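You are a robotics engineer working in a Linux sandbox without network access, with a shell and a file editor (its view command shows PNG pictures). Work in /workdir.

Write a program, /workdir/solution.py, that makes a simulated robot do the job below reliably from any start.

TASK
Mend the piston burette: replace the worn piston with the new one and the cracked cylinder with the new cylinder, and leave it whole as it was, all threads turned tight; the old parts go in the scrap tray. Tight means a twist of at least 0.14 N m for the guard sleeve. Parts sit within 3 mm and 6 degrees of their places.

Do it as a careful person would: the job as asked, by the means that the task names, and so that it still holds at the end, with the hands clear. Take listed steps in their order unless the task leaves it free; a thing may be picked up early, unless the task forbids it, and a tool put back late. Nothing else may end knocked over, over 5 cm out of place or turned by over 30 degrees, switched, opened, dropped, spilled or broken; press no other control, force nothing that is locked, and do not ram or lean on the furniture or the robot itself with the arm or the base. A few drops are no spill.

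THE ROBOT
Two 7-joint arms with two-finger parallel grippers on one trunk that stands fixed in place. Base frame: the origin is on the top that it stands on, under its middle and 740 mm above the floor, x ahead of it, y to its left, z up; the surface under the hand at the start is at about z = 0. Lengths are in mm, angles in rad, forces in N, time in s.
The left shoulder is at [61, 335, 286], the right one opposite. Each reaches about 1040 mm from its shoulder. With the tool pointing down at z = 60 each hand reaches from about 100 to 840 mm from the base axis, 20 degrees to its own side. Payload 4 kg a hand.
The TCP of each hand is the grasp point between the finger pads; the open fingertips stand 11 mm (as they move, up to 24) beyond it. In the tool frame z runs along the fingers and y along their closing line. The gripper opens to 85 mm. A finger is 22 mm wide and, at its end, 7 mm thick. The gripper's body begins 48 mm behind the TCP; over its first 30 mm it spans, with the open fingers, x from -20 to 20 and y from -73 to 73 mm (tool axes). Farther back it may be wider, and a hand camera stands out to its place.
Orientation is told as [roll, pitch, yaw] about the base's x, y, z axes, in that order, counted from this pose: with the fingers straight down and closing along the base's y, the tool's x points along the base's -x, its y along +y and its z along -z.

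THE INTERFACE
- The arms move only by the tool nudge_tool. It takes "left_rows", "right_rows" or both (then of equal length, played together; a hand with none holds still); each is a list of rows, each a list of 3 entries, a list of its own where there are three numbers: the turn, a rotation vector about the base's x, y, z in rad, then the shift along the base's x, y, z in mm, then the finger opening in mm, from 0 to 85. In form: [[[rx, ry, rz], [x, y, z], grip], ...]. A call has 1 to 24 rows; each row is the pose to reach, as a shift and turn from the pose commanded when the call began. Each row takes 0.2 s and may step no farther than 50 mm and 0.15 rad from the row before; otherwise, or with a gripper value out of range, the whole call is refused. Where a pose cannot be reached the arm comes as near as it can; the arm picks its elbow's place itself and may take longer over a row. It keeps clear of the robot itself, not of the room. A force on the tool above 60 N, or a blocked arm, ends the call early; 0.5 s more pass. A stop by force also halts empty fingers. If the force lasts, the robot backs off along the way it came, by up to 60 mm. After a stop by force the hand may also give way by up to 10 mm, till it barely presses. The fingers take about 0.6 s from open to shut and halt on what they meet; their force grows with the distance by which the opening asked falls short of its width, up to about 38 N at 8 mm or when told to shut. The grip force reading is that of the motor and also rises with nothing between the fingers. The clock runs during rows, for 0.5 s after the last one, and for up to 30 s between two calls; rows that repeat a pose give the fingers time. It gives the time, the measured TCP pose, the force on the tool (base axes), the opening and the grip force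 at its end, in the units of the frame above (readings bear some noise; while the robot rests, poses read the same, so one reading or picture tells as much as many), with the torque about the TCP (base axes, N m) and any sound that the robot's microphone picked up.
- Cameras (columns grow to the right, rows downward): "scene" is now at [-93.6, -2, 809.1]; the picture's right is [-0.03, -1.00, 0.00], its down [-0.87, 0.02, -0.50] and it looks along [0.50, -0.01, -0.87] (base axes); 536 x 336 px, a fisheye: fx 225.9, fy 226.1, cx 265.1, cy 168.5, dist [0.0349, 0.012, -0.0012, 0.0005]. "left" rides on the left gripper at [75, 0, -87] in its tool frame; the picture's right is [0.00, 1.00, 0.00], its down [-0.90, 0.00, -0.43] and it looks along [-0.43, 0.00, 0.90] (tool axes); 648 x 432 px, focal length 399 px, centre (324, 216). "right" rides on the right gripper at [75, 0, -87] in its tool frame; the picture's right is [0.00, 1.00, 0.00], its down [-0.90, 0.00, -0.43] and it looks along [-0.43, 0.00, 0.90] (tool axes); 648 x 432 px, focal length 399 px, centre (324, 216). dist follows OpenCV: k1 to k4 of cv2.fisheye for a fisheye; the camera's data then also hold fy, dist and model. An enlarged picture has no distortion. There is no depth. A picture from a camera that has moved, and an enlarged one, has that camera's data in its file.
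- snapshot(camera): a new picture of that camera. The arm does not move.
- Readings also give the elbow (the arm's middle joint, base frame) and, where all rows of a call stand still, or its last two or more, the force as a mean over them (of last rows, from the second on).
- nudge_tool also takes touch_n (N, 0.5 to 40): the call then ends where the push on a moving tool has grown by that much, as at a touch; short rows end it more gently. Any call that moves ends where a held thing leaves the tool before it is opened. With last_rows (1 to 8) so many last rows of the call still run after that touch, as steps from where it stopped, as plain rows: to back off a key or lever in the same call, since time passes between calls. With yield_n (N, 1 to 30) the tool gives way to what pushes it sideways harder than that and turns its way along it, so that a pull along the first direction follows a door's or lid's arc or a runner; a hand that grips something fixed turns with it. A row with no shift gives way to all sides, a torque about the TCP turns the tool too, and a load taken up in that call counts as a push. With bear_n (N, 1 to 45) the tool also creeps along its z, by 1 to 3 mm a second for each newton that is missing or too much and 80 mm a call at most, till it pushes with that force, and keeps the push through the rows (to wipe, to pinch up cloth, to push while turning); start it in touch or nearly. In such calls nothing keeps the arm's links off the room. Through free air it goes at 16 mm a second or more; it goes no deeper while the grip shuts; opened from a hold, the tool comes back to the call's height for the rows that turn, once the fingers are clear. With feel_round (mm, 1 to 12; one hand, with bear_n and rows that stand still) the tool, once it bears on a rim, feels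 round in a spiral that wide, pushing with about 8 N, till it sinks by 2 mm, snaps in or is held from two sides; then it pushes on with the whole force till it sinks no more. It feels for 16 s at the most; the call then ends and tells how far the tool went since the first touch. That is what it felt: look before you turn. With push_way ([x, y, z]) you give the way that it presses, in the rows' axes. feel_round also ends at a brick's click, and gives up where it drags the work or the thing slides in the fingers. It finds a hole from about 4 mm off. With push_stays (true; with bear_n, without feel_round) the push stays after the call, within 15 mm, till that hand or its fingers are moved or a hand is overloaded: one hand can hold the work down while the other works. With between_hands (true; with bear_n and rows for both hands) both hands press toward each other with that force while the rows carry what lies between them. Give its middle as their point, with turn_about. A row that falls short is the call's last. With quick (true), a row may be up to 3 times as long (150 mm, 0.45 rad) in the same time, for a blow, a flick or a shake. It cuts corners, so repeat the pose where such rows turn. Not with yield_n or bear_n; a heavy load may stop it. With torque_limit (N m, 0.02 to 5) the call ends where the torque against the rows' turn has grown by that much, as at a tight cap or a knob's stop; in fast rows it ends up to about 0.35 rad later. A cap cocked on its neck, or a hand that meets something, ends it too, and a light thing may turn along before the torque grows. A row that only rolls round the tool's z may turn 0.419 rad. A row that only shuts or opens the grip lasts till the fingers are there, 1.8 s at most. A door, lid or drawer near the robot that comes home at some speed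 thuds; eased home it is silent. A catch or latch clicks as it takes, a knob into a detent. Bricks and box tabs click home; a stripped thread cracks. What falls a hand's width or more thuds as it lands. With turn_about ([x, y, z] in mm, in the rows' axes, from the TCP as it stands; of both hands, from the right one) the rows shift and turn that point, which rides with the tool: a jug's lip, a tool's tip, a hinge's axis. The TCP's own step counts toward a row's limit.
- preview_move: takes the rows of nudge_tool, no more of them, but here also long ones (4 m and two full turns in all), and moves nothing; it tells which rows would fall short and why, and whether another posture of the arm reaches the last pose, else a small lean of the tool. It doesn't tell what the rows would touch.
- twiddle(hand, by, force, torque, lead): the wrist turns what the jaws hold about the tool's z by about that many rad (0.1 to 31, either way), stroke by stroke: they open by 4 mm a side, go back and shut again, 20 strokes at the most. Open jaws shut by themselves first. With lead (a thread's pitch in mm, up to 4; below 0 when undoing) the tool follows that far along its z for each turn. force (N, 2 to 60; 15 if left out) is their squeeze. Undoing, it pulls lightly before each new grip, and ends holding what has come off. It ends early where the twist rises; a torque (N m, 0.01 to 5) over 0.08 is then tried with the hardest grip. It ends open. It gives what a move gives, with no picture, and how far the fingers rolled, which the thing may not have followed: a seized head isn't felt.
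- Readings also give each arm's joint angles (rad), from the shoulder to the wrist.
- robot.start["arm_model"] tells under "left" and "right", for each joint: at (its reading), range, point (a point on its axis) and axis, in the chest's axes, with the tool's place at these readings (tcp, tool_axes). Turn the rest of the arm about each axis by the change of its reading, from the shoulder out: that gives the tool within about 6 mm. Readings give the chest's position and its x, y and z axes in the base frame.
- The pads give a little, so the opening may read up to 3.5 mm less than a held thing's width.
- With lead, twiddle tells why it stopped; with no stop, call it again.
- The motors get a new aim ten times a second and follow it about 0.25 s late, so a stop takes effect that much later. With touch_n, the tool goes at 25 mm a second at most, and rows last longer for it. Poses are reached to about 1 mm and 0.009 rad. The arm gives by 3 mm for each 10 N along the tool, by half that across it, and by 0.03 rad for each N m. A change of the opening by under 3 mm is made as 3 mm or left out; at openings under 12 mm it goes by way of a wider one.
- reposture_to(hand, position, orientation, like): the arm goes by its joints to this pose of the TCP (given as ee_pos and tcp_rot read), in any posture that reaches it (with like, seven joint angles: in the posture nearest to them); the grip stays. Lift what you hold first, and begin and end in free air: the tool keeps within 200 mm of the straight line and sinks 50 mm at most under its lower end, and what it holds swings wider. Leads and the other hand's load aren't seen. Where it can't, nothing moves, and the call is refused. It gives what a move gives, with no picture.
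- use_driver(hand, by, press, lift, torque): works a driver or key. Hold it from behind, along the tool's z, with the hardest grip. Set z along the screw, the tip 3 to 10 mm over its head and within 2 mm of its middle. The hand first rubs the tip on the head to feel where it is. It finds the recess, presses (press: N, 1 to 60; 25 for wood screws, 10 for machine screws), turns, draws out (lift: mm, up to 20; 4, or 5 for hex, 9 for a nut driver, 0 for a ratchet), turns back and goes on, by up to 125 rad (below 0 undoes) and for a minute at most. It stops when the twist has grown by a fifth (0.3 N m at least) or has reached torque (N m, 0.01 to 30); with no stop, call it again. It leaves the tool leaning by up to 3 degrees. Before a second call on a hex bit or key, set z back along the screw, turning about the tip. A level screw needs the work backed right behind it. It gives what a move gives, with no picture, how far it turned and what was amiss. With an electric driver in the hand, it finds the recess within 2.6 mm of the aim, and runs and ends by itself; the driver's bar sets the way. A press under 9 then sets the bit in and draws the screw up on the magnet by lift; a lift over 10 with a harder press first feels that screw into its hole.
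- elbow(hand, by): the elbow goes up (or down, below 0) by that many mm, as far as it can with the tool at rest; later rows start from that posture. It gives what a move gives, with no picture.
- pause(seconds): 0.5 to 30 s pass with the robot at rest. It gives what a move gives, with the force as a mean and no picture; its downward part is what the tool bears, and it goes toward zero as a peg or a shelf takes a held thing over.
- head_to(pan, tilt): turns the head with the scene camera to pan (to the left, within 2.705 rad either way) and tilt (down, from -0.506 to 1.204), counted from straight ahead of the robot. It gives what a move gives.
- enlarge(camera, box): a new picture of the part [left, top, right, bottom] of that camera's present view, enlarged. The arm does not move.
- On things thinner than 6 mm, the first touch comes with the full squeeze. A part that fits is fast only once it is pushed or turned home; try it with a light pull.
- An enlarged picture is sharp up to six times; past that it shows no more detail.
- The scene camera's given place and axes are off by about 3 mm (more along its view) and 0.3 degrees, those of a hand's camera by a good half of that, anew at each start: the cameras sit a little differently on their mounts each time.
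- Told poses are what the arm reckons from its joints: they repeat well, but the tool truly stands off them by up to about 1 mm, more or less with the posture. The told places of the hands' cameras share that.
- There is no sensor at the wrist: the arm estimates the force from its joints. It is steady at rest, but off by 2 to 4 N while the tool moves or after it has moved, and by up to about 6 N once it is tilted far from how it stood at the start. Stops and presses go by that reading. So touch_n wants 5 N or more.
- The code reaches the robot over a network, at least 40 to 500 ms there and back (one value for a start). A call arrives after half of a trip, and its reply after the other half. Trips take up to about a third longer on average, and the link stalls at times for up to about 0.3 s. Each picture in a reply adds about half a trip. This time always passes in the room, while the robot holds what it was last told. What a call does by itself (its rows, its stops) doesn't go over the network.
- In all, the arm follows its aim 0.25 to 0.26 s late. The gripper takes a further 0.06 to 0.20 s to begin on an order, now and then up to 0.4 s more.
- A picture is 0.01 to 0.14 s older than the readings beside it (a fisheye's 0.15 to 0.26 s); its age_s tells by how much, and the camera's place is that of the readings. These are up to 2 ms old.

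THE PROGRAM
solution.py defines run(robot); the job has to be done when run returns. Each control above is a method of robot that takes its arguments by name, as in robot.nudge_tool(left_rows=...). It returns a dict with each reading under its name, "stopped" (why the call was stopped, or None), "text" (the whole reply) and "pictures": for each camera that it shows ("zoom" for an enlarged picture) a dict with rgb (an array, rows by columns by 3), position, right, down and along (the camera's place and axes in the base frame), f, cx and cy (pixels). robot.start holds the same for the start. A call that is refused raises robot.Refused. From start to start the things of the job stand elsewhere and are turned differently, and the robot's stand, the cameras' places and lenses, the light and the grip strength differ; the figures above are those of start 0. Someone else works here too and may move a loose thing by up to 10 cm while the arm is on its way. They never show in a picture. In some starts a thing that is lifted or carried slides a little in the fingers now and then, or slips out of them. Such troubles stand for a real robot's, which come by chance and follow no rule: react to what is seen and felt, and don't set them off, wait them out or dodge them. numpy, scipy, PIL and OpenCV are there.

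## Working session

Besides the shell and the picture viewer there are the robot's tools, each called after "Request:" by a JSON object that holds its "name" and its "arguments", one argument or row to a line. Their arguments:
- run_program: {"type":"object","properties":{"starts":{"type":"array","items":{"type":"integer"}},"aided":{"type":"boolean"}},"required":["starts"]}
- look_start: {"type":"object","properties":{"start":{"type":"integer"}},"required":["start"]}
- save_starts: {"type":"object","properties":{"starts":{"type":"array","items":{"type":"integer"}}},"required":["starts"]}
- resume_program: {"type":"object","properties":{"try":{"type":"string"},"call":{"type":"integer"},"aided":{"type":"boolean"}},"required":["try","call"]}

Start 0 reads:
clock: 0.0
left_ee_pos: [450.8, 90.6, 297.0]
left_tcp_rot: [0.0, -0.001, -0.002]
left_force: [0.0, -0.1, 0.0]
left_moment: [0.01, 0.0, 0.0]
left_gripper_width: 85.1
left_grip_force: 0.1
left_joint angles: [0.206, 0.421, -0.52, 1.417, 0.209, 1.358, 2.41]
left_elbow: [226.2, 301.8, 670.9]
right_ee_pos: [481.8, -251.5, 314.8]
right_tcp_rot: [0.0, 0.0, 0.0]
right_force: [-0.1, 0.2, 0.0]
right_moment: [-0.04, -0.02, 0.0]
right_gripper_width: 85.1
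right_grip_force: 0.1
right_joint angles: [-0.569, 0.595, -1.304, 1.457, 0.571, 1.517, 2.424]
right_elbow: [248.9, -461.9, 638.0]
chest position: [-0.0, 0.1, 285.9]
chest axes: [[1.0, 0.0004, 0.0], [-0.0004, 1.0, 0.0], [0.0, 0.0, 1.0]]
head pan, tilt: [-0.03, 1.051]
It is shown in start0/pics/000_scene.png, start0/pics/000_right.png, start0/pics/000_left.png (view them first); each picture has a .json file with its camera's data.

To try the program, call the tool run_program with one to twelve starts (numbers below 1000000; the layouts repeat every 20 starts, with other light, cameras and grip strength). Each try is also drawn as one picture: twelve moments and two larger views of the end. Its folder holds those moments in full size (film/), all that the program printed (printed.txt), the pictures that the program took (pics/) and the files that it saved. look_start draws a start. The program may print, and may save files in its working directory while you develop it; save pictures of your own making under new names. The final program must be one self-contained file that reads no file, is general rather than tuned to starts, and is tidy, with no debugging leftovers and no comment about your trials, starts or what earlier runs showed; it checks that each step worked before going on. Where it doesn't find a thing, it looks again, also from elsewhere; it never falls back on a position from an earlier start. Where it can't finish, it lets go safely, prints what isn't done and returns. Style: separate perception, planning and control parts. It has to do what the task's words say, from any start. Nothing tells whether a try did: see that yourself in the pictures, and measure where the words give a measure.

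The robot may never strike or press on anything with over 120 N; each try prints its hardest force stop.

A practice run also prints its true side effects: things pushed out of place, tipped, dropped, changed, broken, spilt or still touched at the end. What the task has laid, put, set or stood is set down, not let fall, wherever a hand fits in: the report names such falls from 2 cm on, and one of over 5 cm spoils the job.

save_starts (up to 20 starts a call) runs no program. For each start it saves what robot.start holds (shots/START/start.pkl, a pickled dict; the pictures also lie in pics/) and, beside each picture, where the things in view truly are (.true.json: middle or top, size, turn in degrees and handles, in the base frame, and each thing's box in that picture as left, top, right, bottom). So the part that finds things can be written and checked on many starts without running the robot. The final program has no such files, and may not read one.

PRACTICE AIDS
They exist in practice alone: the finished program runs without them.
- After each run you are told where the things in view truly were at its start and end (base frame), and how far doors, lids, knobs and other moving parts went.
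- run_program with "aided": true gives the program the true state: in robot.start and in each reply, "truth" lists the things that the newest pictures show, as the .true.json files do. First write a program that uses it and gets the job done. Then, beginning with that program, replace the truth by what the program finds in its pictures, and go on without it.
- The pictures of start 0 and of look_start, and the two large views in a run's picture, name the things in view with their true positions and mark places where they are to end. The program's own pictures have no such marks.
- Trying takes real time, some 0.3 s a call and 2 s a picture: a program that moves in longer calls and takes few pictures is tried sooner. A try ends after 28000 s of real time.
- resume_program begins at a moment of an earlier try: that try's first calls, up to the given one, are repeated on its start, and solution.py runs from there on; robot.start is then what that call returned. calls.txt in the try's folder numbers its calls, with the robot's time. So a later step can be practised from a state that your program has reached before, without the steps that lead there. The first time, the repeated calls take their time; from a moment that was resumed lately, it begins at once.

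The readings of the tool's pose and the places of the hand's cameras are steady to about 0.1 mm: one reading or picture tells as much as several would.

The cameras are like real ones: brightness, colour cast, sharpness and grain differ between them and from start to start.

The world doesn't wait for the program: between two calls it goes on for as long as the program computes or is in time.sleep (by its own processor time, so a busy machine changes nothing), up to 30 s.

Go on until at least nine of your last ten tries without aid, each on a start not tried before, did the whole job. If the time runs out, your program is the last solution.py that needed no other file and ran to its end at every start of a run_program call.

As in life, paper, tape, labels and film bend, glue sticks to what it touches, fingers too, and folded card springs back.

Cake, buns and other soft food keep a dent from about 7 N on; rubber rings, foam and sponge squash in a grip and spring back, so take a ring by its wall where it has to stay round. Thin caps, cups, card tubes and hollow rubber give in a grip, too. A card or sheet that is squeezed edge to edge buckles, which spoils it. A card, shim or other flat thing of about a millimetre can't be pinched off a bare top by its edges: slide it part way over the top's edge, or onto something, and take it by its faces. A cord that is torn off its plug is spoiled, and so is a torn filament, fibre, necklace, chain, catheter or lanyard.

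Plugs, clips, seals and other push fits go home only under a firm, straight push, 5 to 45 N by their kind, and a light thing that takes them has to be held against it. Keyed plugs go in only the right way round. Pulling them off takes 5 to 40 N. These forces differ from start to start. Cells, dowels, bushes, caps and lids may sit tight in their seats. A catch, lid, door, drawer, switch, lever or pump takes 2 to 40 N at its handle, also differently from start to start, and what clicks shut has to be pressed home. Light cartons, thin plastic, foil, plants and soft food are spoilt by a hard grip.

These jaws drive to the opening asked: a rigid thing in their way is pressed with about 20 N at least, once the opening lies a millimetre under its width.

```bash
cd /workdir; ls -laR . | head -50; for f in start0/pics/*.json; do echo $f; cat $f; echo; done; nproc; free -g; python3 -c "import cv2, scipy, numpy; print(cv2.__version__, scipy.__version__, numpy.__version__)"; python3 --version
```

```text
.:
total 16
drwxr-xr-x  4 agent agent 4096 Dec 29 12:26 .
drwxr-xr-x 22 root  root  4096 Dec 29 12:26 ..
drwxr-xr-x  2 agent agent 4096 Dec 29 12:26 pics
drwxr-xr-x  3 agent agent 4096 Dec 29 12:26 start0

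./pics:
total 8
drwxr-xr-x 2 agent agent 4096 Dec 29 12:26 .
drwxr-xr-x 4 agent agent 4096 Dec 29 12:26 ..

./start0:
total 12
drwxr-xr-x 3 agent agent 4096 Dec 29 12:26 .
drwxr-xr-x 4 agent agent 4096 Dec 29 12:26 ..
drwxr-xr-x 2 agent agent 4096 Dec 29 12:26 pics

./start0/pics:
total 852
drwxr-xr-x 2 agent agent   4096 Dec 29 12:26 .
drwxr-xr-x 3 agent agent   4096 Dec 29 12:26 ..
-rw-r--r-- 1 agent agent    191 Jan  1  1970 000_left.json
-rw-r--r-- 1 agent agent 327646 Jan  1  1970 000_left.png
-rw-r--r-- 1 agent agent    193 Jan  1  1970 000_right.json
-rw-r--r-- 1 agent agent 291537 Jan  1  1970 000_right.png
-rw-r--r-- 1 agent agent    269 Jan  1  1970 000_scene.json
-rw-r--r-- 1 agent agent 226866 Jan  1  1970 000_scene.png
start0/pics/000_left.json
{"position": [376.2, 91.1, 384.6], "right": [0.0007, 1.0, -0.0002], "down": [0.902, -0.0005, 0.4319], "along": [0.4319, -0.0005, -0.902], "f": 398.7, "cx": 324.0, "cy": 216.0, "age_s": 0.037}
start0/pics/000_right.json
{"position": [407.8, -251.5, 403.2], "right": [0.0001, 1.0, 0.0005], "down": [0.9024, -0.0003, 0.4309], "along": [0.4309, 0.0004, -0.9024], "f": 398.7, "cx": 324.0, "cy": 216.0, "age_s": 0.046}
start0/pics/000_scene.json
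{"position": [-93.6, -2.0, 809.1], "right": [-0.0285, -0.9996, 0.0], "down": [-0.867, 0.0248, -0.4976], "along": [0.4974, -0.0142, -0.8674], "f": 225.9, "cx": 265.1, "cy": 168.5, "fy": 226.1, "dist": [0.0349, 0.012, -0.0012, 0.0005], "model": "fisheye", "age_s": 0.181}
2
               total        used        free      shared  buff/cache   available
Mem:               3           0           3           0           0           3
Swap:              0           0           0
4.12.0 1.16.1 2.3.5
Python 3.13.15
```

View /workdir/start0/pics/000_scene.png

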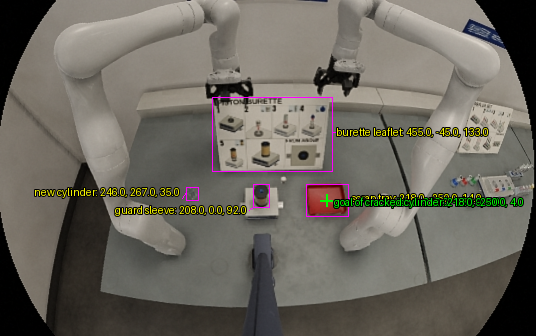

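View /workdir/start0/pics/000_right.png

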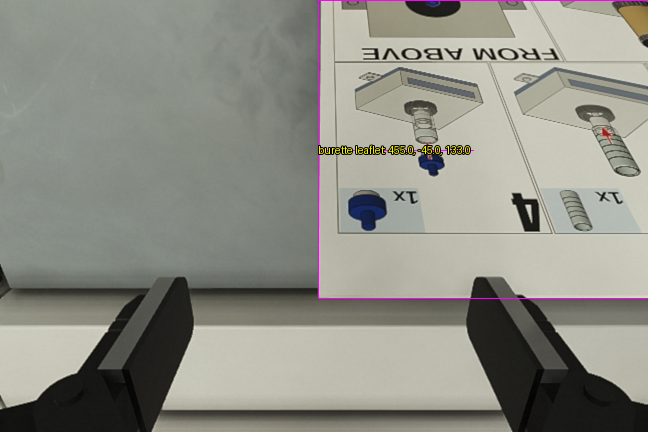

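View /workdir/start0/pics/000_left.png

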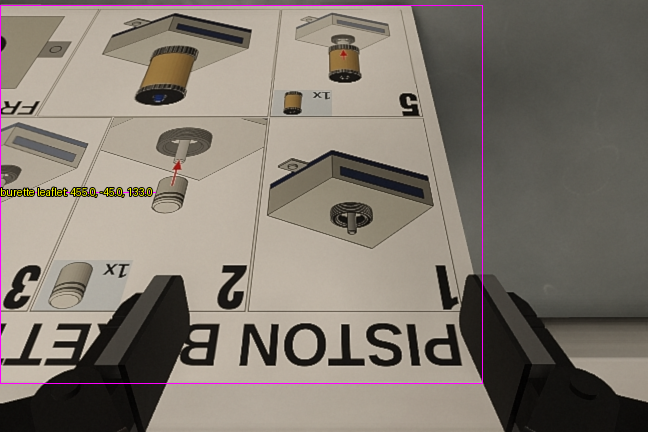

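Request:
{"name": "save_starts", "arguments": {
  "starts": [0,1,2,3,4,5,6,7,8,9,10,11,12,13,14,15,16,17,18,19]
}}

```text
shots/0: start.pkl, pics/000_scene.true.json, pics/000_right.true.json, pics/000_left.true.json
shots/1: start.pkl, pics/000_scene.true.json, pics/000_right.true.json, pics/000_left.true.json
shots/2: start.pkl, pics/000_scene.true.json, pics/000_right.true.json, pics/000_left.true.json
shots/3: start.pkl, pics/000_scene.true.json, pics/000_right.true.json, pics/000_left.true.json
shots/4: start.pkl, pics/000_scene.true.json, pics/000_right.true.json, pics/000_left.true.json
shots/5: start.pkl, pics/000_scene.true.json, pics/000_right.true.json, pics/000_left.true.json
shots/6: start.pkl, pics/000_scene.true.json, pics/000_right.true.json, pics/000_left.true.json
shots/7: start.pkl, pics/000_scene.true.json, pics/000_right.true.json, pics/000_left.true.json
shots/8: start.pkl, pics/000_scene.true.json, pics/000_right.true.json, pics/000_left.true.json
shots/9: start.pkl, pics/000_scene.true.json, pics/000_right.true.json, pics/000_left.true.json
shots/10: start.pkl, pics/000_scene.true.json, pics/000_right.true.json, pics/000_left.true.json
shots/11: start.pkl, pics/000_scene.true.json, pics/000_right.true.json, pics/000_left.true.json
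shots/12: start.pkl, pics/000_scene.true.json, pics/000_right.true.json, pics/000_left.true.json
shots/13: start.pkl, pics/000_scene.true.json, pics/000_right.true.json, pics/000_left.true.json
shots/14: start.pkl, pics/000_scene.true.json, pics/000_right.true.json, pics/000_left.true.json
shots/15: start.pkl, pics/000_scene.true.json, pics/000_right.true.json, pics/000_left.true.json
shots/16: start.pkl, pics/000_scene.true.json, pics/000_right.true.json, pics/000_left.true.json
shots/17: start.pkl, pics/000_scene.true.json, pics/000_right.true.json, pics/000_left.true.json
shots/18: start.pkl, pics/000_scene.true.json, pics/000_right.true.json, pics/000_left.true.json
shots/19: start.pkl, pics/000_scene.true.json, pics/000_right.true.json, pics/000_left.true.json
```

```bash
cd /workdir; ls shots/0 shots/0/pics; cat shots/0/pics/*.true.json; python3 -c "
import pickle
s=pickle.load(open('shots/0/start.pkl','rb'))
for k,v in s.items():
    if k!='pictures': print(k, ':', v)
for k,v in s['pictures'].items(): print(k,{a:(b if a!='rgb' else b.shape) for a,b in v.items()})
"
```

```text
shots/0:
pics
start.pkl

shots/0/pics:
000_left.json
000_left.png
000_left.true.json
000_right.json
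000_right.png
000_right.true.json
000_scene.json
000_scene.png
000_scene.true.json
{"time_s": 0.0, "things": [{"name": "new cylinder", "centre": [246.0, 267.0, 35.0], "size": [26.0, 26.0, 70.0], "yaw": 38.0, "tilt": 0, "foot_top_z": [0.0, 70.0]}, {"name": "guard sleeve", "centre": [208.0, 0.0, 92.0], "size": [50.0, 50.0, 89.0], "yaw": -90.0, "tilt": 0, "foot_top_z": [47.0, 136.0]}, {"name": "scrap", "top": [218.0, -250.0, 4.0], "size": [144.0, 114.0], "yaw": -90.0}, {"name": "burette leaflet", "centre": [455.0, -45.0, 133.0], "size": [420.0, 193.0, 265.0], "yaw": -90.0, "tilt": 0, "foot_top_z": [0.0, 265.0], "box": [0, 5, 482, 383]}, {"name": "scrap tray", "centre": [218.0, -250.0, 14.0], "size": [150.0, 120.0, 28.0], "yaw": -90.0, "tilt": 0, "foot_top_z": [0.0, 28.0]}]}{"time_s": 0.0, "things": [{"name": "new cylinder", "centre": [246.0, 267.0, 35.0], "size": [26.0, 26.0, 70.0], "yaw": 38.0, "tilt": 0, "foot_top_z": [0.0, 70.0]}, {"name": "guard sleeve", "centre": [208.0, 0.0, 92.0], "size": [50.0, 50.0, 89.0], "yaw": -90.0, "tilt": 0, "foot_top_z": [47.0, 136.0]}, {"name": "scrap", "top": [218.0, -250.0, 4.0], "size": [144.0, 114.0], "yaw": -90.0}, {"name": "burette leaflet", "centre": [455.0, -45.0, 133.0], "size": [420.0, 193.0, 265.0], "yaw": -90.0, "tilt": 0, "foot_top_z": [0.0, 265.0], "box": [318, 0, 648, 298]}, {"name": "scrap tray", "centre": [218.0, -250.0, 14.0], "size": [150.0, 120.0, 28.0], "yaw": -90.0, "tilt": 0, "foot_top_z": [0.0, 28.0]}]}{"time_s": 0.0, "things": [{"name": "new cylinder", "centre": [246.0, 267.0, 35.0], "size": [26.0, 26.0, 70.0], "yaw": 38.0, "tilt": 0, "foot_top_z": [0.0, 70.0], "box": [186, 187, 198, 200]}, {"name": "guard sleeve", "centre": [208.0, 0.0, 92.0], "size": [50.0, 50.0, 89.0], "yaw": -90.0, "tilt": 0, "foot_top_z": [47.0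, 136.0], "box": [253, 184, 269, 207]}, {"name": "scrap", "top": [218.0, -250.0, 4.0], "size": [144.0, 114.0], "yaw": -90.0}, {"name": "burette leaflet", "centre": [455.0, -45.0, 133.0], "size": [420.0, 193.0, 265.0], "yaw": -90.0, "tilt": 0, "foot_top_z": [0.0, 265.0], "box": [212, 97, 332, 171]}, {"name": "scrap tray", "centre": [218.0, -250.0, 14.0], "size": [150.0, 120.0, 28.0], "yaw": -90.0, "tilt": 0, "foot_top_z": [0.0, 28.0], "box": [306, 184, 348, 216]}]}stopped : None
text : clock: 0.0
left_ee_pos: [450.8, 90.6, 297.0]
left_tcp_rot: [0.0, -0.001, -0.002]
left_force: [0.0, -0.1, 0.0]
left_moment: [0.01, 0.0, 0.0]
left_gripper_width: 85.1
left_grip_force: 0.1
left_joint angles: [0.206, 0.421, -0.52, 1.417, 0.209, 1.358, 2.41]
left_elbow: [226.2, 301.8, 670.9]
right_ee_pos: [481.8, -251.5, 314.8]
right_tcp_rot: [0.0, 0.0, 0.0]
right_force: [-0.1, 0.2, 0.0]
right_moment: [-0.04, -0.02, 0.0]
right_gripper_width: 85.1
right_grip_force: 0.1
right_joint angles: [-0.569, 0.595, -1.304, 1.457, 0.571, 1.517, 2.424]
right_elbow: [248.9, -461.9, 638.0]
chest position: [-0.0, 0.1, 285.9]
chest axes: [[1.0, 0.0004, 0.0], [-0.0004, 1.0, 0.0], [0.0, 0.0, 1.0]]
head pan, tilt: [-0.03, 1.051]
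clock : 0.0
left_ee_pos : [450.8, 90.6, 297.0]
left_tcp_rot : [0.0, -0.001, -0.002]
left_force : [0.0, -0.1, 0.0]
left_moment : [0.01, 0.0, 0.0]
left_gripper_width : 85.1
left_grip_force : 0.1
left_joint angles : [0.206, 0.421, -0.52, 1.417, 0.209, 1.358, 2.41]
left_elbow : [226.2, 301.8, 670.9]
right_ee_pos : [481.8, -251.5, 314.8]
right_tcp_rot : [0.0, 0.0, 0.0]
right_force : [-0.1, 0.2, 0.0]
right_moment : [-0.04, -0.02, 0.0]
right_gripper_width : 85.1
right_grip_force : 0.1
right_joint angles : [-0.569, 0.595, -1.304, 1.457, 0.571, 1.517, 2.424]
right_elbow : [248.9, -461.9, 638.0]
chest position : [-0.0, 0.1, 285.9]
chest axes : [[1.0, 0.0004, 0.0], [-0.0004, 1.0, 0.0], [0.0, 0.0, 1.0]]
head pan, tilt : [-0.03, 1.051]
arm_model : {'left': {'at': [0.20665, 0.41975, -0.52028, 1.41773, 0.20909, 1.35787, 2.4096], 'range': [[-3.05433, 3.05433], [-2.19911, 2.19911], [-3.05433, 3.05433], [0.03491, 2.53073], [-3.05433, 3.05433], [-2.04204, 2.04204], [-3.05433, 3.05433]], 'point': [[60.0, 330.0, -128.3], [61.1, 335.3, 0.0], [146.3, 323.9, 192.2], [226.3, 301.5, 385.6], [373.7, 160.3, 343.0], [450.5, 90.9, 320.8], [450.6, 90.6, 153.3]], 'axis': [[0.0, 0.0, -1.0], [0.2052, 0.9787, 0.0], [0.3989, -0.0836, 0.9132], [0.6224, 0.756, -0.2026], [0.7264, -0.6543, -0.2102], [0.6693, 0.743, 0.0004], [0.0012, -0.0005, -1.0]], 'slides': [False, False, False, False, False, False, False], 'tcp': [450.8, 90.6, 11.3], 'tool_axes': [[-1.0, 0.0014, -0.0012], [0.0014, 1.0, -0.0005], [0.0012, -0.0005, -1.0]]}, 'right': {'at': [-0.56845, 0.59428, -1.30324, 1.45822, 0.57107, 1.51652, 2.42356], 'range': [[-3.05433, 3.05433], [-2.19911, 2.19911], [-3.05433, 3.05433], [0.03491, 2.53073], [-3.05433, 3.05433], [-2.04204, 2.04204], [-3.05433, 3.05433]], 'point': [[60.0, -330.0, -128.3], [57.1, -334.5, 0.0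], [153.0, -403.3, 174.3], [248.8, -462.6, 352.1], [402.3, -321.6, 344.3], [481.9, -251.9, 338.5], [481.7, -251.7, 171.1]], 'axis': [[0.0, 0.0, 1.0], [0.5384, 0.8427, 0.0], [-0.4719, 0.3015, -0.8285], [-0.531, 0.653, 0.54], [-0.7524, -0.6565, 0.054], [-0.6574, 0.7535, 0.0003], [0.0, -0.0004, 1.0]], 'slides': [False, False, False, False, False, False, False], 'tcp': [481.7, -251.7, 29.0], 'tool_axes': [[-1.0, 0.0005, 0.0], [0.0005, 1.0, 0.0004], [0.0, 0.0004, -1.0]]}}
scene {'position': array([-93.6,  -2. , 809.1]), 'right': array([-0.0285, -0.9996,  0.    ]), 'down': array([-0.867 ,  0.0248, -0.4976]), 'along': array([ 0.4974, -0.0142, -0.8674]), 'f': 225.9, 'cx': 265.1, 'cy': 168.5, 'fy': 226.1, 'dist': array([ 0.0349,  0.012 , -0.0012,  0.0005]), 'model': 'fisheye', 'age_s': 0.181, 'rgb': (336, 536, 3)}
right {'position': array([ 407.8, -251.5,  403.2]), 'right': array([1.e-04, 1.e+00, 5.e-04]), 'down': array([ 9.024e-01, -3.000e-04,  4.309e-01]), 'along': array([ 4.309e-01,  4.000e-04, -9.024e-01]), 'f': 398.7, 'cx': 324.0, 'cy': 216.0, 'age_s': 0.046, 'rgb': (432, 648, 3)}
left {'position': array([376.2,  91.1, 384.6]), 'right': array([ 7.e-04,  1.e+00, -2.e-04]), 'down': array([ 9.020e-01, -5.000e-04,  4.319e-01]), 'along': array([ 4.319e-01, -5.000e-04, -9.020e-01]), 'f': 398.7, 'cx': 324.0, 'cy': 216.0, 'age_s': 0.037, 'rgb': (432, 648, 3)}
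```

```bash
cd /workdir; python3 -c "
import json,pickle
import numpy as np, cv2
for i in range(20):
    t=json.load(open(f'shots/{i}/pics/000_scene.true.json'))
    s=pickle.load(open(f'shots/{i}/start.pkl','rb'))
    print(i, s['left_ee_pos'], s['right_ee_pos'], s['head pan, tilt'], s['pictures']['scene']['position'], s['chest position'])
    for x in t['things']:
        print('    ',x['name'],x.get('centre',x.get('top')),x['size'],x['yaw'],x.get('foot_top_z'))
ims=[cv2.imread(f'shots/{i}/pics/000_scene.png') for i in range(20)]
for k in range(0,20,4):
    rows=[np.hstack([cv2.resize(im[60:280,110:430],None,fx=3,fy=3,interpolation=cv2.INTER_CUBIC) for im in ims[k+j:k+j+2]]) for j in (0,2)]
    cv2.imwrite(f'pics/m{k//4}.png',np.vstack(rows))
"
```

```text
0 [450.8, 90.6, 297.0] [481.8, -251.5, 314.8] [-0.03, 1.051] [-93.6  -2.  809.1] [-0.0, 0.1, 285.9]
     new cylinder [246.0, 267.0, 35.0] [26.0, 26.0, 70.0] 38.0 [0.0, 70.0]
     guard sleeve [208.0, 0.0, 92.0] [50.0, 50.0, 89.0] -90.0 [47.0, 136.0]
     scrap [218.0, -250.0, 4.0] [144.0, 114.0] -90.0 None
     burette leaflet [455.0, -45.0, 133.0] [420.0, 193.0, 265.0] -90.0 [0.0, 265.0]
     scrap tray [218.0, -250.0, 14.0] [150.0, 120.0, 28.0] -90.0 [0.0, 28.0]
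1 [352.8, 131.4, 384.9] [473.3, -268.1, 281.3] [-0.136, 0.887] [-84.4 -10.4 820.9] [0.1, -0.0, 285.7]
     new piston [181.0, 200.0, 13.0] [20.0, 20.0, 26.0] -121.0 [0.0, 26.0]
     new cylinder [282.0, 216.0, 35.0] [26.0, 26.0, 70.0] -93.0 [0.0, 70.0]
     valve head [308.0, 0.0, 125.0] [28.0, 28.0, 36.0] -90.0 [107.0, 143.0]
     guard sleeve [308.0, 0.0, 92.0] [50.0, 50.0, 89.0] -90.0 [47.0, 136.0]
     scrap [318.0, -250.0, 4.0] [144.0, 114.0] -90.0 None
     scrap tray [318.0, -250.0, 14.0] [150.0, 120.0, 28.0] -90.0 [0.0, 28.0]
     burette leaflet [570.0, 54.0, 133.0] [420.0, 193.0, 265.0] -87.0 [0.0, 265.0]
2 [446.7, 309.7, 380.4] [361.5, -103.1, 346.4] [-0.272, 1.201] [-106.1  -15.1  800. ] [0.1, -0.1, 285.6]
     new cylinder [208.0, 219.0, 35.0] [26.0, 26.0, 70.0] -1.0 [0.0, 70.0]
     guard sleeve [158.0, 50.0, 92.0] [50.0, 50.0, 89.0] -90.0 [47.0, 136.0]
     scrap [168.0, -200.0, 4.0] [144.0, 114.0] -90.0 None
     burette leaflet [465.0, -87.0, 133.0] [420.0, 193.0, 265.0] -71.0 [0.0, 265.0]
     scrap tray [168.0, -200.0, 14.0] [150.0, 120.0, 28.0] -90.0 [0.0, 28.0]
3 [439.3, 425.4, 376.8] [373.6, -45.7, 311.1] [-0.443, 1.201] [-109.5  -24.   799.9] [-0.0, -0.1, 285.7]
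     new piston [191.0, 291.0, 13.0] [20.0, 20.0, 26.0] -46.0 [0.0, 26.0]
     new cylinder [17.0, 160.0, 35.0] [26.0, 26.0, 70.0] -56.0 [0.0, 70.0]
     guard sleeve [208.0, 100.0, 92.0] [50.0, 50.0, 89.0] -90.0 [47.0, 136.0]
     scrap [218.0, -150.0, 4.0] [144.0, 114.0] -90.0 None
     burette leaflet [424.0, -15.0, 133.0] [420.0, 193.0, 265.0] -96.0 [0.0, 265.0]
     scrap tray [218.0, -150.0, 14.0] [150.0, 120.0, 28.0] -90.0 [0.0, 28.0]
4 [430.7, 162.5, 367.1] [420.9, -186.0, 328.7] [0.349, 0.878] [-87.9  26.3 821.4] [-0.0, -0.1, 285.9]
     new cylinder [567.0, 61.0, 35.0] [26.0, 26.0, 70.0] -18.0 [0.0, 70.0]
     valve head [550.0, -42.0, 125.0] [28.0, 28.0, 36.0] 0.0 [107.0, 143.0]
     guard sleeve [550.0, -42.0, 92.0] [50.0, 50.0, 89.0] 0.0 [47.0, 136.0]
     scrap [800.0, -32.0, 4.0] [144.0, 114.0] 0.0 None
     burette leaflet [470.0, 262.0, 133.0] [420.0, 193.0, 265.0] 2.0 [0.0, 265.0]
5 [450.0, 412.8, 341.7] [374.6, -30.4, 297.5] [-0.482, 0.843] [-90.4 -36.4 824.2] [-0.2, -0.1, 285.8]
     new piston [141.0, 191.0, 13.0] [20.0, 20.0, 26.0] -168.0 [0.0, 26.0]
     new cylinder [304.0, 155.0, 35.0] [26.0, 26.0, 70.0] -66.0 [0.0, 70.0]
     guard sleeve [208.0, 100.0, 92.0] [50.0, 50.0, 89.0] -90.0 [47.0, 136.0]
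     scrap [218.0, -150.0, 4.0] [144.0, 114.0] -90.0 None
     burette leaflet [462.0, 128.0, 133.0] [420.0, 193.0, 265.0] -93.0 [0.0, 265.0]
     scrap tray [218.0, -150.0, 14.0] [150.0, 120.0, 28.0] -90.0 [0.0, 28.0]
6 [350.0, 297.3, 384.8] [375.1, -28.6, 297.0] [-0.555, 1.164] [-110.2  -30.9  802.1] [-0.1, 0.0, 285.8]
     new piston [114.0, 253.0, 13.0] [20.0, 20.0, 26.0] 7.0 [0.0, 26.0]
     new cylinder [353.0, 92.0, 35.0] [26.0, 26.0, 70.0] -57.0 [0.0, 70.0]
     guard sleeve [208.0, 100.0, 92.0] [50.0, 50.0, 89.0] -90.0 [47.0, 136.0]
     scrap [218.0, -150.0, 4.0] [144.0, 114.0] -90.0 None
     burette leaflet [523.0, 45.0, 133.0] [420.0, 193.0, 265.0] -98.0 [0.0, 265.0]
     scrap tray [218.0, -150.0, 14.0] [150.0, 120.0, 28.0] -90.0 [0.0, 28.0]
7 [420.9, 184.1, 310.9] [435.0, -147.6, 285.7] [-0.15, 1.201] [-104.7   -8.4  800. ] [0.0, 0.2, 285.9]
     new piston [338.0, 169.0, 13.0] [20.0, 20.0, 26.0] 166.0 [0.0, 26.0]
     new cylinder [190.0, 290.0, 35.0] [26.0, 26.0, 70.0] -118.0 [0.0, 70.0]
     guard sleeve [208.0, 0.0, 92.0] [50.0, 50.0, 89.0] -90.0 [47.0, 136.0]
     scrap [218.0, -250.0, 4.0] [144.0, 114.0] -90.0 None
     burette leaflet [508.0, 76.0, 133.0] [420.0, 193.0, 265.0] -92.0 [0.0, 265.0]
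     scrap tray [218.0, -250.0, 14.0] [150.0, 120.0, 28.0] -90.0 [0.0, 28.0]
8 [442.6, 315.3, 363.8] [373.3, -39.5, 377.0] [0.503, 1.201] [-111.    26.9  800. ] [-0.2, -0.2, 285.9]
     new piston [302.0, 190.0, 13.0] [20.0, 20.0, 26.0] -27.0 [0.0, 26.0]
     new cylinder [179.0, 335.0, 35.0] [26.0, 26.0, 70.0] -125.0 [0.0, 70.0]
     guard sleeve [258.0, 100.0, 92.0] [50.0, 50.0, 89.0] -90.0 [47.0, 136.0]
     scrap [268.0, -150.0, 4.0] [144.0, 114.0] -90.0 None
     burette leaflet [528.0, 135.0, 133.0] [420.0, 193.0, 265.0] -79.0 [0.0, 265.0]
     scrap tray [268.0, -150.0, 14.0] [150.0, 120.0, 28.0] -90.0 [0.0, 28.0]
9 [412.6, 203.0, 346.6] [436.4, -145.0, 312.2] [-0.168, 1.103] [-97.9 -10.5 805.8] [-0.1, 0.2, 286.0]
     new cylinder [269.0, 224.0, 35.0] [26.0, 26.0, 70.0] -170.0 [0.0, 70.0]
     guard sleeve [258.0, 50.0, 92.0] [50.0, 50.0, 89.0] -90.0 [47.0, 136.0]
     scrap [268.0, -200.0, 4.0] [144.0, 114.0] -90.0 None
     burette leaflet [462.0, 133.0, 133.0] [420.0, 193.0, 265.0] -86.0 [0.0, 265.0]
     scrap tray [268.0, -200.0, 14.0] [150.0, 120.0, 28.0] -90.0 [0.0, 28.0]
10 [388.4, 521.0, 305.4] [374.0, 41.6, 362.1] [0.648, 0.932] [-101.2   44.5  817.5] [-0.1, -0.1, 285.8]
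     new cylinder [29.0, 247.0, 35.0] [26.0, 26.0, 70.0] -148.0 [0.0, 70.0]
     guard sleeve [158.0, 150.0, 92.0] [50.0, 50.0, 89.0] -90.0 [47.0, 136.0]
     scrap [168.0, -100.0, 4.0] [144.0, 114.0] -90.0 None
     burette leaflet [447.0, 125.0, 133.0] [420.0, 193.0, 265.0] -76.0 [0.0, 265.0]
     scrap tray [168.0, -100.0, 14.0] [150.0, 120.0, 28.0] -90.0 [0.0, 28.0]
11 [414.9, 577.0, 304.4] [374.4, 35.6, 361.1] [0.176, 1.019] [-92.6  12.  811.2] [-0.2, -0.1, 285.7]
     new piston [364.0, 244.0, 13.0] [20.0, 20.0, 26.0] -164.0 [0.0, 26.0]
     new cylinder [205.0, 361.0, 35.0] [26.0, 26.0, 70.0] -41.0 [0.0, 70.0]
     guard sleeve [208.0, 150.0, 92.0] [50.0, 50.0, 89.0] -90.0 [47.0, 136.0]
     scrap [218.0, -100.0, 4.0] [144.0, 114.0] -90.0 None
     burette leaflet [544.0, 215.0, 133.0] [420.0, 193.0, 265.0] -82.0 [0.0, 265.0]
     scrap tray [218.0, -100.0, 14.0] [150.0, 120.0, 28.0] -90.0 [0.0, 28.0]
12 [460.8, 287.9, 379.3] [431.2, -160.8, 354.9] [-0.007, 1.04] [-9.290e+01 -4.000e-01  8.098e+02] [-0.0, -0.2, 286.0]
     new piston [386.0, 218.0, 13.0] [20.0, 20.0, 26.0] -88.0 [0.0, 26.0]
     new cylinder [184.0, 208.0, 35.0] [26.0, 26.0, 70.0] 137.0 [0.0, 70.0]
     guard sleeve [258.0, 50.0, 92.0] [50.0, 50.0, 89.0] -90.0 [47.0, 136.0]
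     scrap [268.0, -200.0, 4.0] [144.0, 114.0] -90.0 None
     burette leaflet [557.0, 57.0, 133.0] [420.0, 193.0, 265.0] -79.0 [0.0, 265.0]
     scrap tray [268.0, -200.0, 14.0] [150.0, 120.0, 28.0] -90.0 [0.0, 28.0]
13 [387.7, 522.1, 372.8] [375.1, 24.7, 340.6] [0.318, 1.201] [-106.9   17.4  799.9] [-0.2, -0.1, 285.8]
     new cylinder [246.0, 268.0, 35.0] [26.0, 26.0, 70.0] 155.0 [0.0, 70.0]
     guard sleeve [158.0, 200.0, 92.0] [50.0, 50.0, 89.0] -90.0 [47.0, 136.0]
     scrap [168.0, -50.0, 4.0] [144.0, 114.0] -90.0 None
     burette leaflet [448.0, 133.0, 133.0] [420.0, 193.0, 265.0] -71.0 [0.0, 265.0]
     scrap tray [168.0, -50.0, 14.0] [150.0, 120.0, 28.0] -90.0 [0.0, 28.0]
14 [443.2, 123.0, 321.4] [403.9, -219.9, 351.3] [0.333, 1.023] [-95.6  22.3 811. ] [0.2, -0.1, 285.8]
     new piston [314.0, 71.0, 13.0] [20.0, 20.0, 26.0] -9.0 [0.0, 26.0]
     new cylinder [226.0, 225.0, 35.0] [26.0, 26.0, 70.0] -118.0 [0.0, 70.0]
     guard sleeve [208.0, 0.0, 92.0] [50.0, 50.0, 89.0] -90.0 [47.0, 136.0]
     scrap [218.0, -250.0, 4.0] [144.0, 114.0] -90.0 None
     burette leaflet [498.0, -70.0, 133.0] [420.0, 193.0, 265.0] -91.0 [0.0, 265.0]
     scrap tray [218.0, -250.0, 14.0] [150.0, 120.0, 28.0] -90.0 [0.0, 28.0]
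15 [360.5, 108.5, 381.5] [472.0, -269.6, 307.7] [-0.644, 1.201] [-115.3  -33.6  799.9] [-0.2, 0.1, 285.7]
     new piston [367.0, 246.0, 13.0] [20.0, 20.0, 26.0] -126.0 [0.0, 26.0]
     new cylinder [240.0, 11.0, 35.0] [26.0, 26.0, 70.0] 85.0 [0.0, 70.0]
     valve head [308.0, 0.0, 125.0] [28.0, 28.0, 36.0] -90.0 [107.0, 143.0]
     guard sleeve [308.0, 0.0, 92.0] [50.0, 50.0, 89.0] -90.0 [47.0, 136.0]
     scrap [318.0, -250.0, 4.0] [144.0, 114.0] -90.0 None
     scrap tray [318.0, -250.0, 14.0] [150.0, 120.0, 28.0] -90.0 [0.0, 28.0]
     burette leaflet [590.0, -18.0, 133.0] [420.0, 193.0, 265.0] -82.0 [0.0, 265.0]
16 [360.7, 106.0, 357.2] [418.7, -190.1, 315.5] [-0.49, 1.201] [-110.7  -26.4  800. ] [0.1, -0.1, 285.8]
     new cylinder [333.0, 212.0, 35.0] [26.0, 26.0, 70.0] 71.0 [0.0, 70.0]
     valve head [308.0, 0.0, 125.0] [28.0, 28.0, 36.0] -90.0 [107.0, 143.0]
     guard sleeve [308.0, 0.0, 92.0] [50.0, 50.0, 89.0] -90.0 [47.0, 136.0]
     scrap [318.0, -250.0, 4.0] [144.0, 114.0] -90.0 None
     burette leaflet [549.0, 1.0, 133.0] [420.0, 193.0, 265.0] -84.0 [0.0, 265.0]
     scrap tray [318.0, -250.0, 14.0] [150.0, 120.0, 28.0] -90.0 [0.0, 28.0]
17 [420.9, 472.8, 382.1] [374.2, 40.5, 286.8] [0.024, 1.007] [-90.8   1.7 812.1] [0.0, -0.1, 286.0]
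     new cylinder [245.0, 404.0, 35.0] [26.0, 26.0, 70.0] -52.0 [0.0, 70.0]
     guard sleeve [208.0, 150.0, 92.0] [50.0, 50.0, 89.0] -90.0 [47.0, 136.0]
     scrap [218.0, -100.0, 4.0] [144.0, 114.0] -90.0 None
     burette leaflet [466.0, 272.0, 133.0] [420.0, 193.0, 265.0] -74.0 [0.0, 265.0]
     scrap tray [218.0, -100.0, 14.0] [150.0, 120.0, 28.0] -90.0 [0.0, 28.0]
18 [452.9, 76.8, 370.2] [435.2, -325.3, 297.9] [-0.408, 0.852] [-88.3 -31.1 823.6] [-0.0, -0.1, 285.8]
     new cylinder [243.0, 266.0, 35.0] [26.0, 26.0, 70.0] -2.0 [0.0, 70.0]
     guard sleeve [208.0, 0.0, 92.0] [50.0, 50.0, 89.0] -90.0 [47.0, 136.0]
     scrap [218.0, -250.0, 4.0] [144.0, 114.0] -90.0 None
     burette leaflet [546.0, -47.0, 133.0] [420.0, 193.0, 265.0] -79.0 [0.0, 265.0]
     scrap tray [218.0, -250.0, 14.0] [150.0, 120.0, 28.0] -90.0 [0.0, 28.0]
19 [429.0, 165.6, 348.8] [483.2, -249.1, 282.3] [-0.23, 0.595] [-73.8 -20.2 845. ] [0.1, -0.0, 285.9]
     new piston [426.0, 66.0, 13.0] [20.0, 20.0, 26.0] 9.0 [0.0, 26.0]
     new cylinder [553.0, 56.0, 35.0] [26.0, 26.0, 70.0] 43.0 [0.0, 70.0]
     valve head [550.0, -42.0, 125.0] [28.0, 28.0, 36.0] 0.0 [107.0, 143.0]
     guard sleeve [550.0, -42.0, 92.0] [50.0, 50.0, 89.0] 0.0 [47.0, 136.0]
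     scrap [800.0, -32.0, 4.0] [144.0, 114.0] 0.0 None
     burette leaflet [673.0, 231.0, 133.0] [420.0, 193.0, 265.0] 2.0 [0.0, 265.0]
```

View /workdir/pics/m0.png

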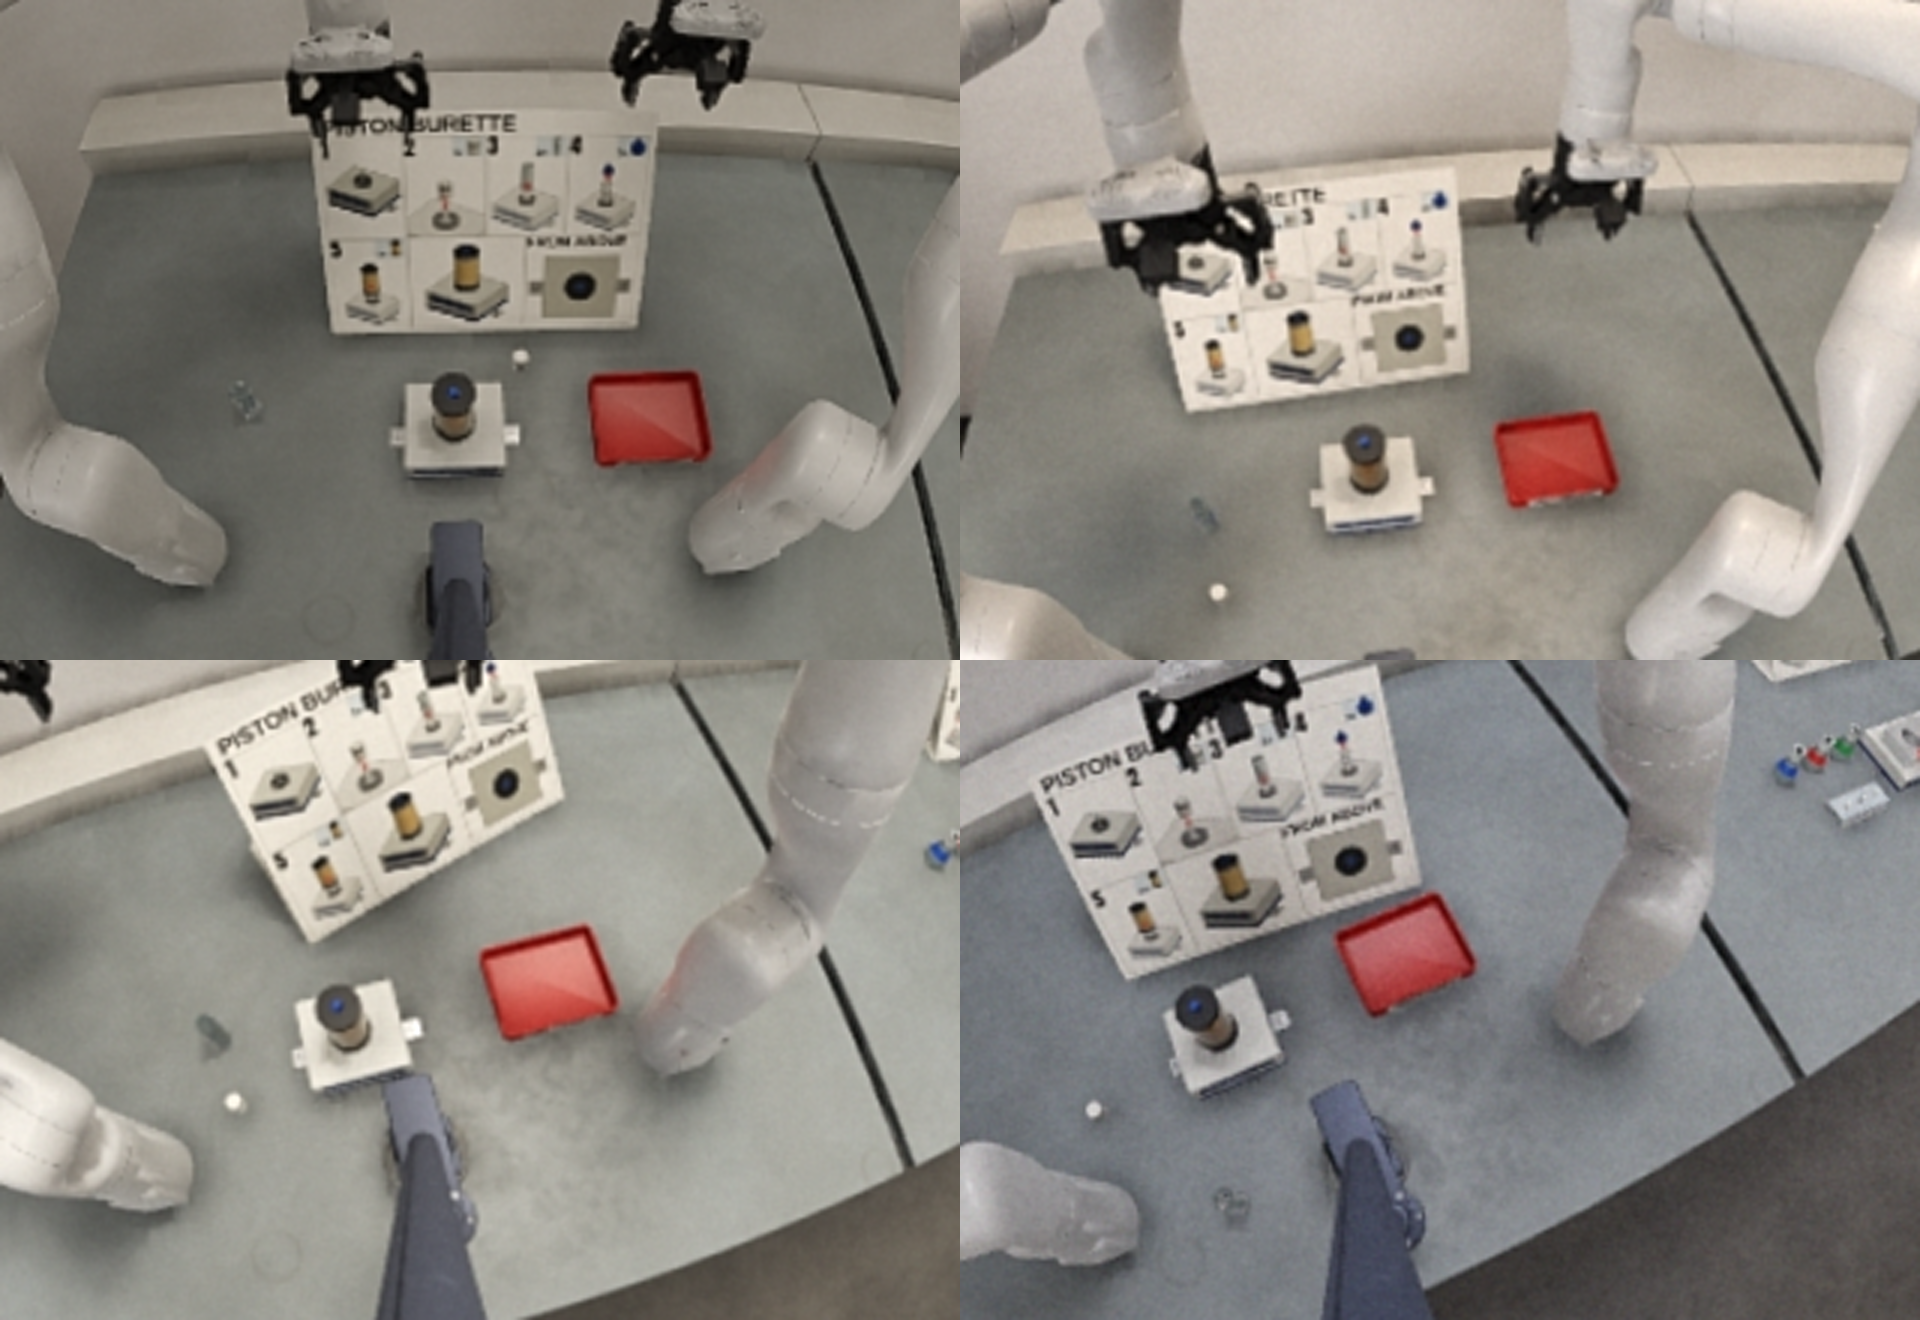

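```bash
cd /workdir; python3 -c "
import numpy as np, cv2
ims=[cv2.imread(f'shots/{i}/pics/000_scene.png') for i in range(20)]
def lab(i):
    im=cv2.resize(ims[i],None,fx=1.8,fy=1.8,interpolation=cv2.INTER_CUBIC); cv2.putText(im,str(i),(10,30),0,1,(0,255,255),2); return im
cv2.imwrite('pics/m1.png',np.vstack([np.hstack([lab(4),lab(19)]),np.hstack([lab(15),lab(10)])]))
"
```

```text
(no output)
```

View /workdir/pics/m1.png

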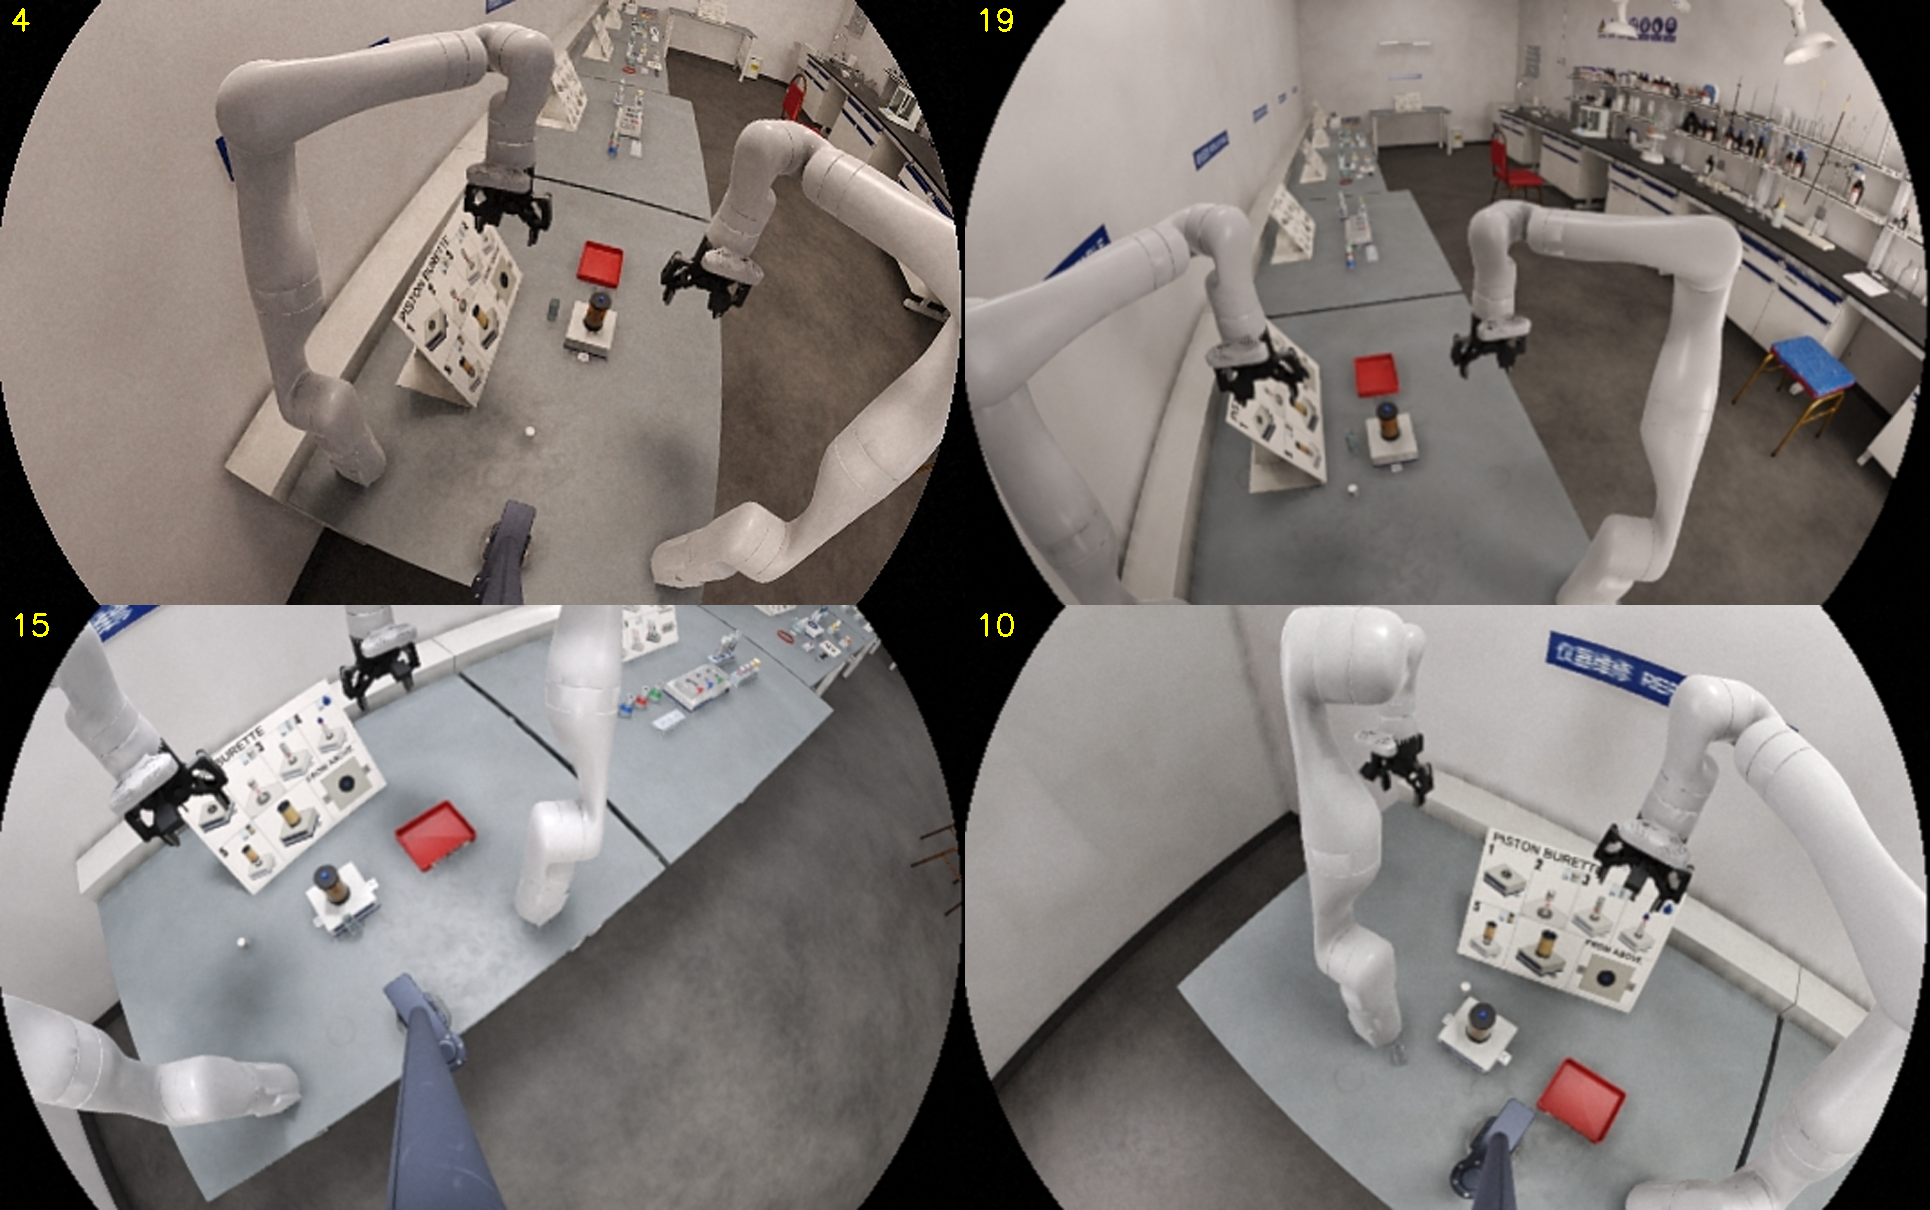

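```bash
cd /workdir; cat > solution.py <<'EOF'
import numpy as np
def run(robot):
    s = robot.start
    print(s.get('truth'))
    r = robot.nudge_tool(left_rows=[[[0,0,0],[0,40*i,0],85] for i in range(1,7)])
    print(r['text']); print(r.keys())
    r = robot.enlarge(camera='scene', box=[205,90,295,146]); print(r['text']); print({k:v for k,v in r['pictures']['zoom'].items() if k!='rgb'}, r['pictures']['zoom']['rgb'].shape)
    r = robot.enlarge(camera='scene', box=[255,90,345,146])
    r = robot.enlarge(camera='scene', box=[205,125,295,181])
    r = robot.enlarge(camera='scene', box=[255,125,345,181])
    r = robot.enlarge(camera='scene', box=[220,170,310,226])
    r = robot.enlarge(camera='scene', box=[150,165,240,221])
    print(r.get('truth'))
    r = robot.enlarge(camera='scene', box=[150,130,380,270]); print({k:v for k,v in r['pictures']['zoom'].items() if k!='rgb'}, r['pictures']['zoom']['rgb'].shape)
EOF
```

```text
(no output)
```

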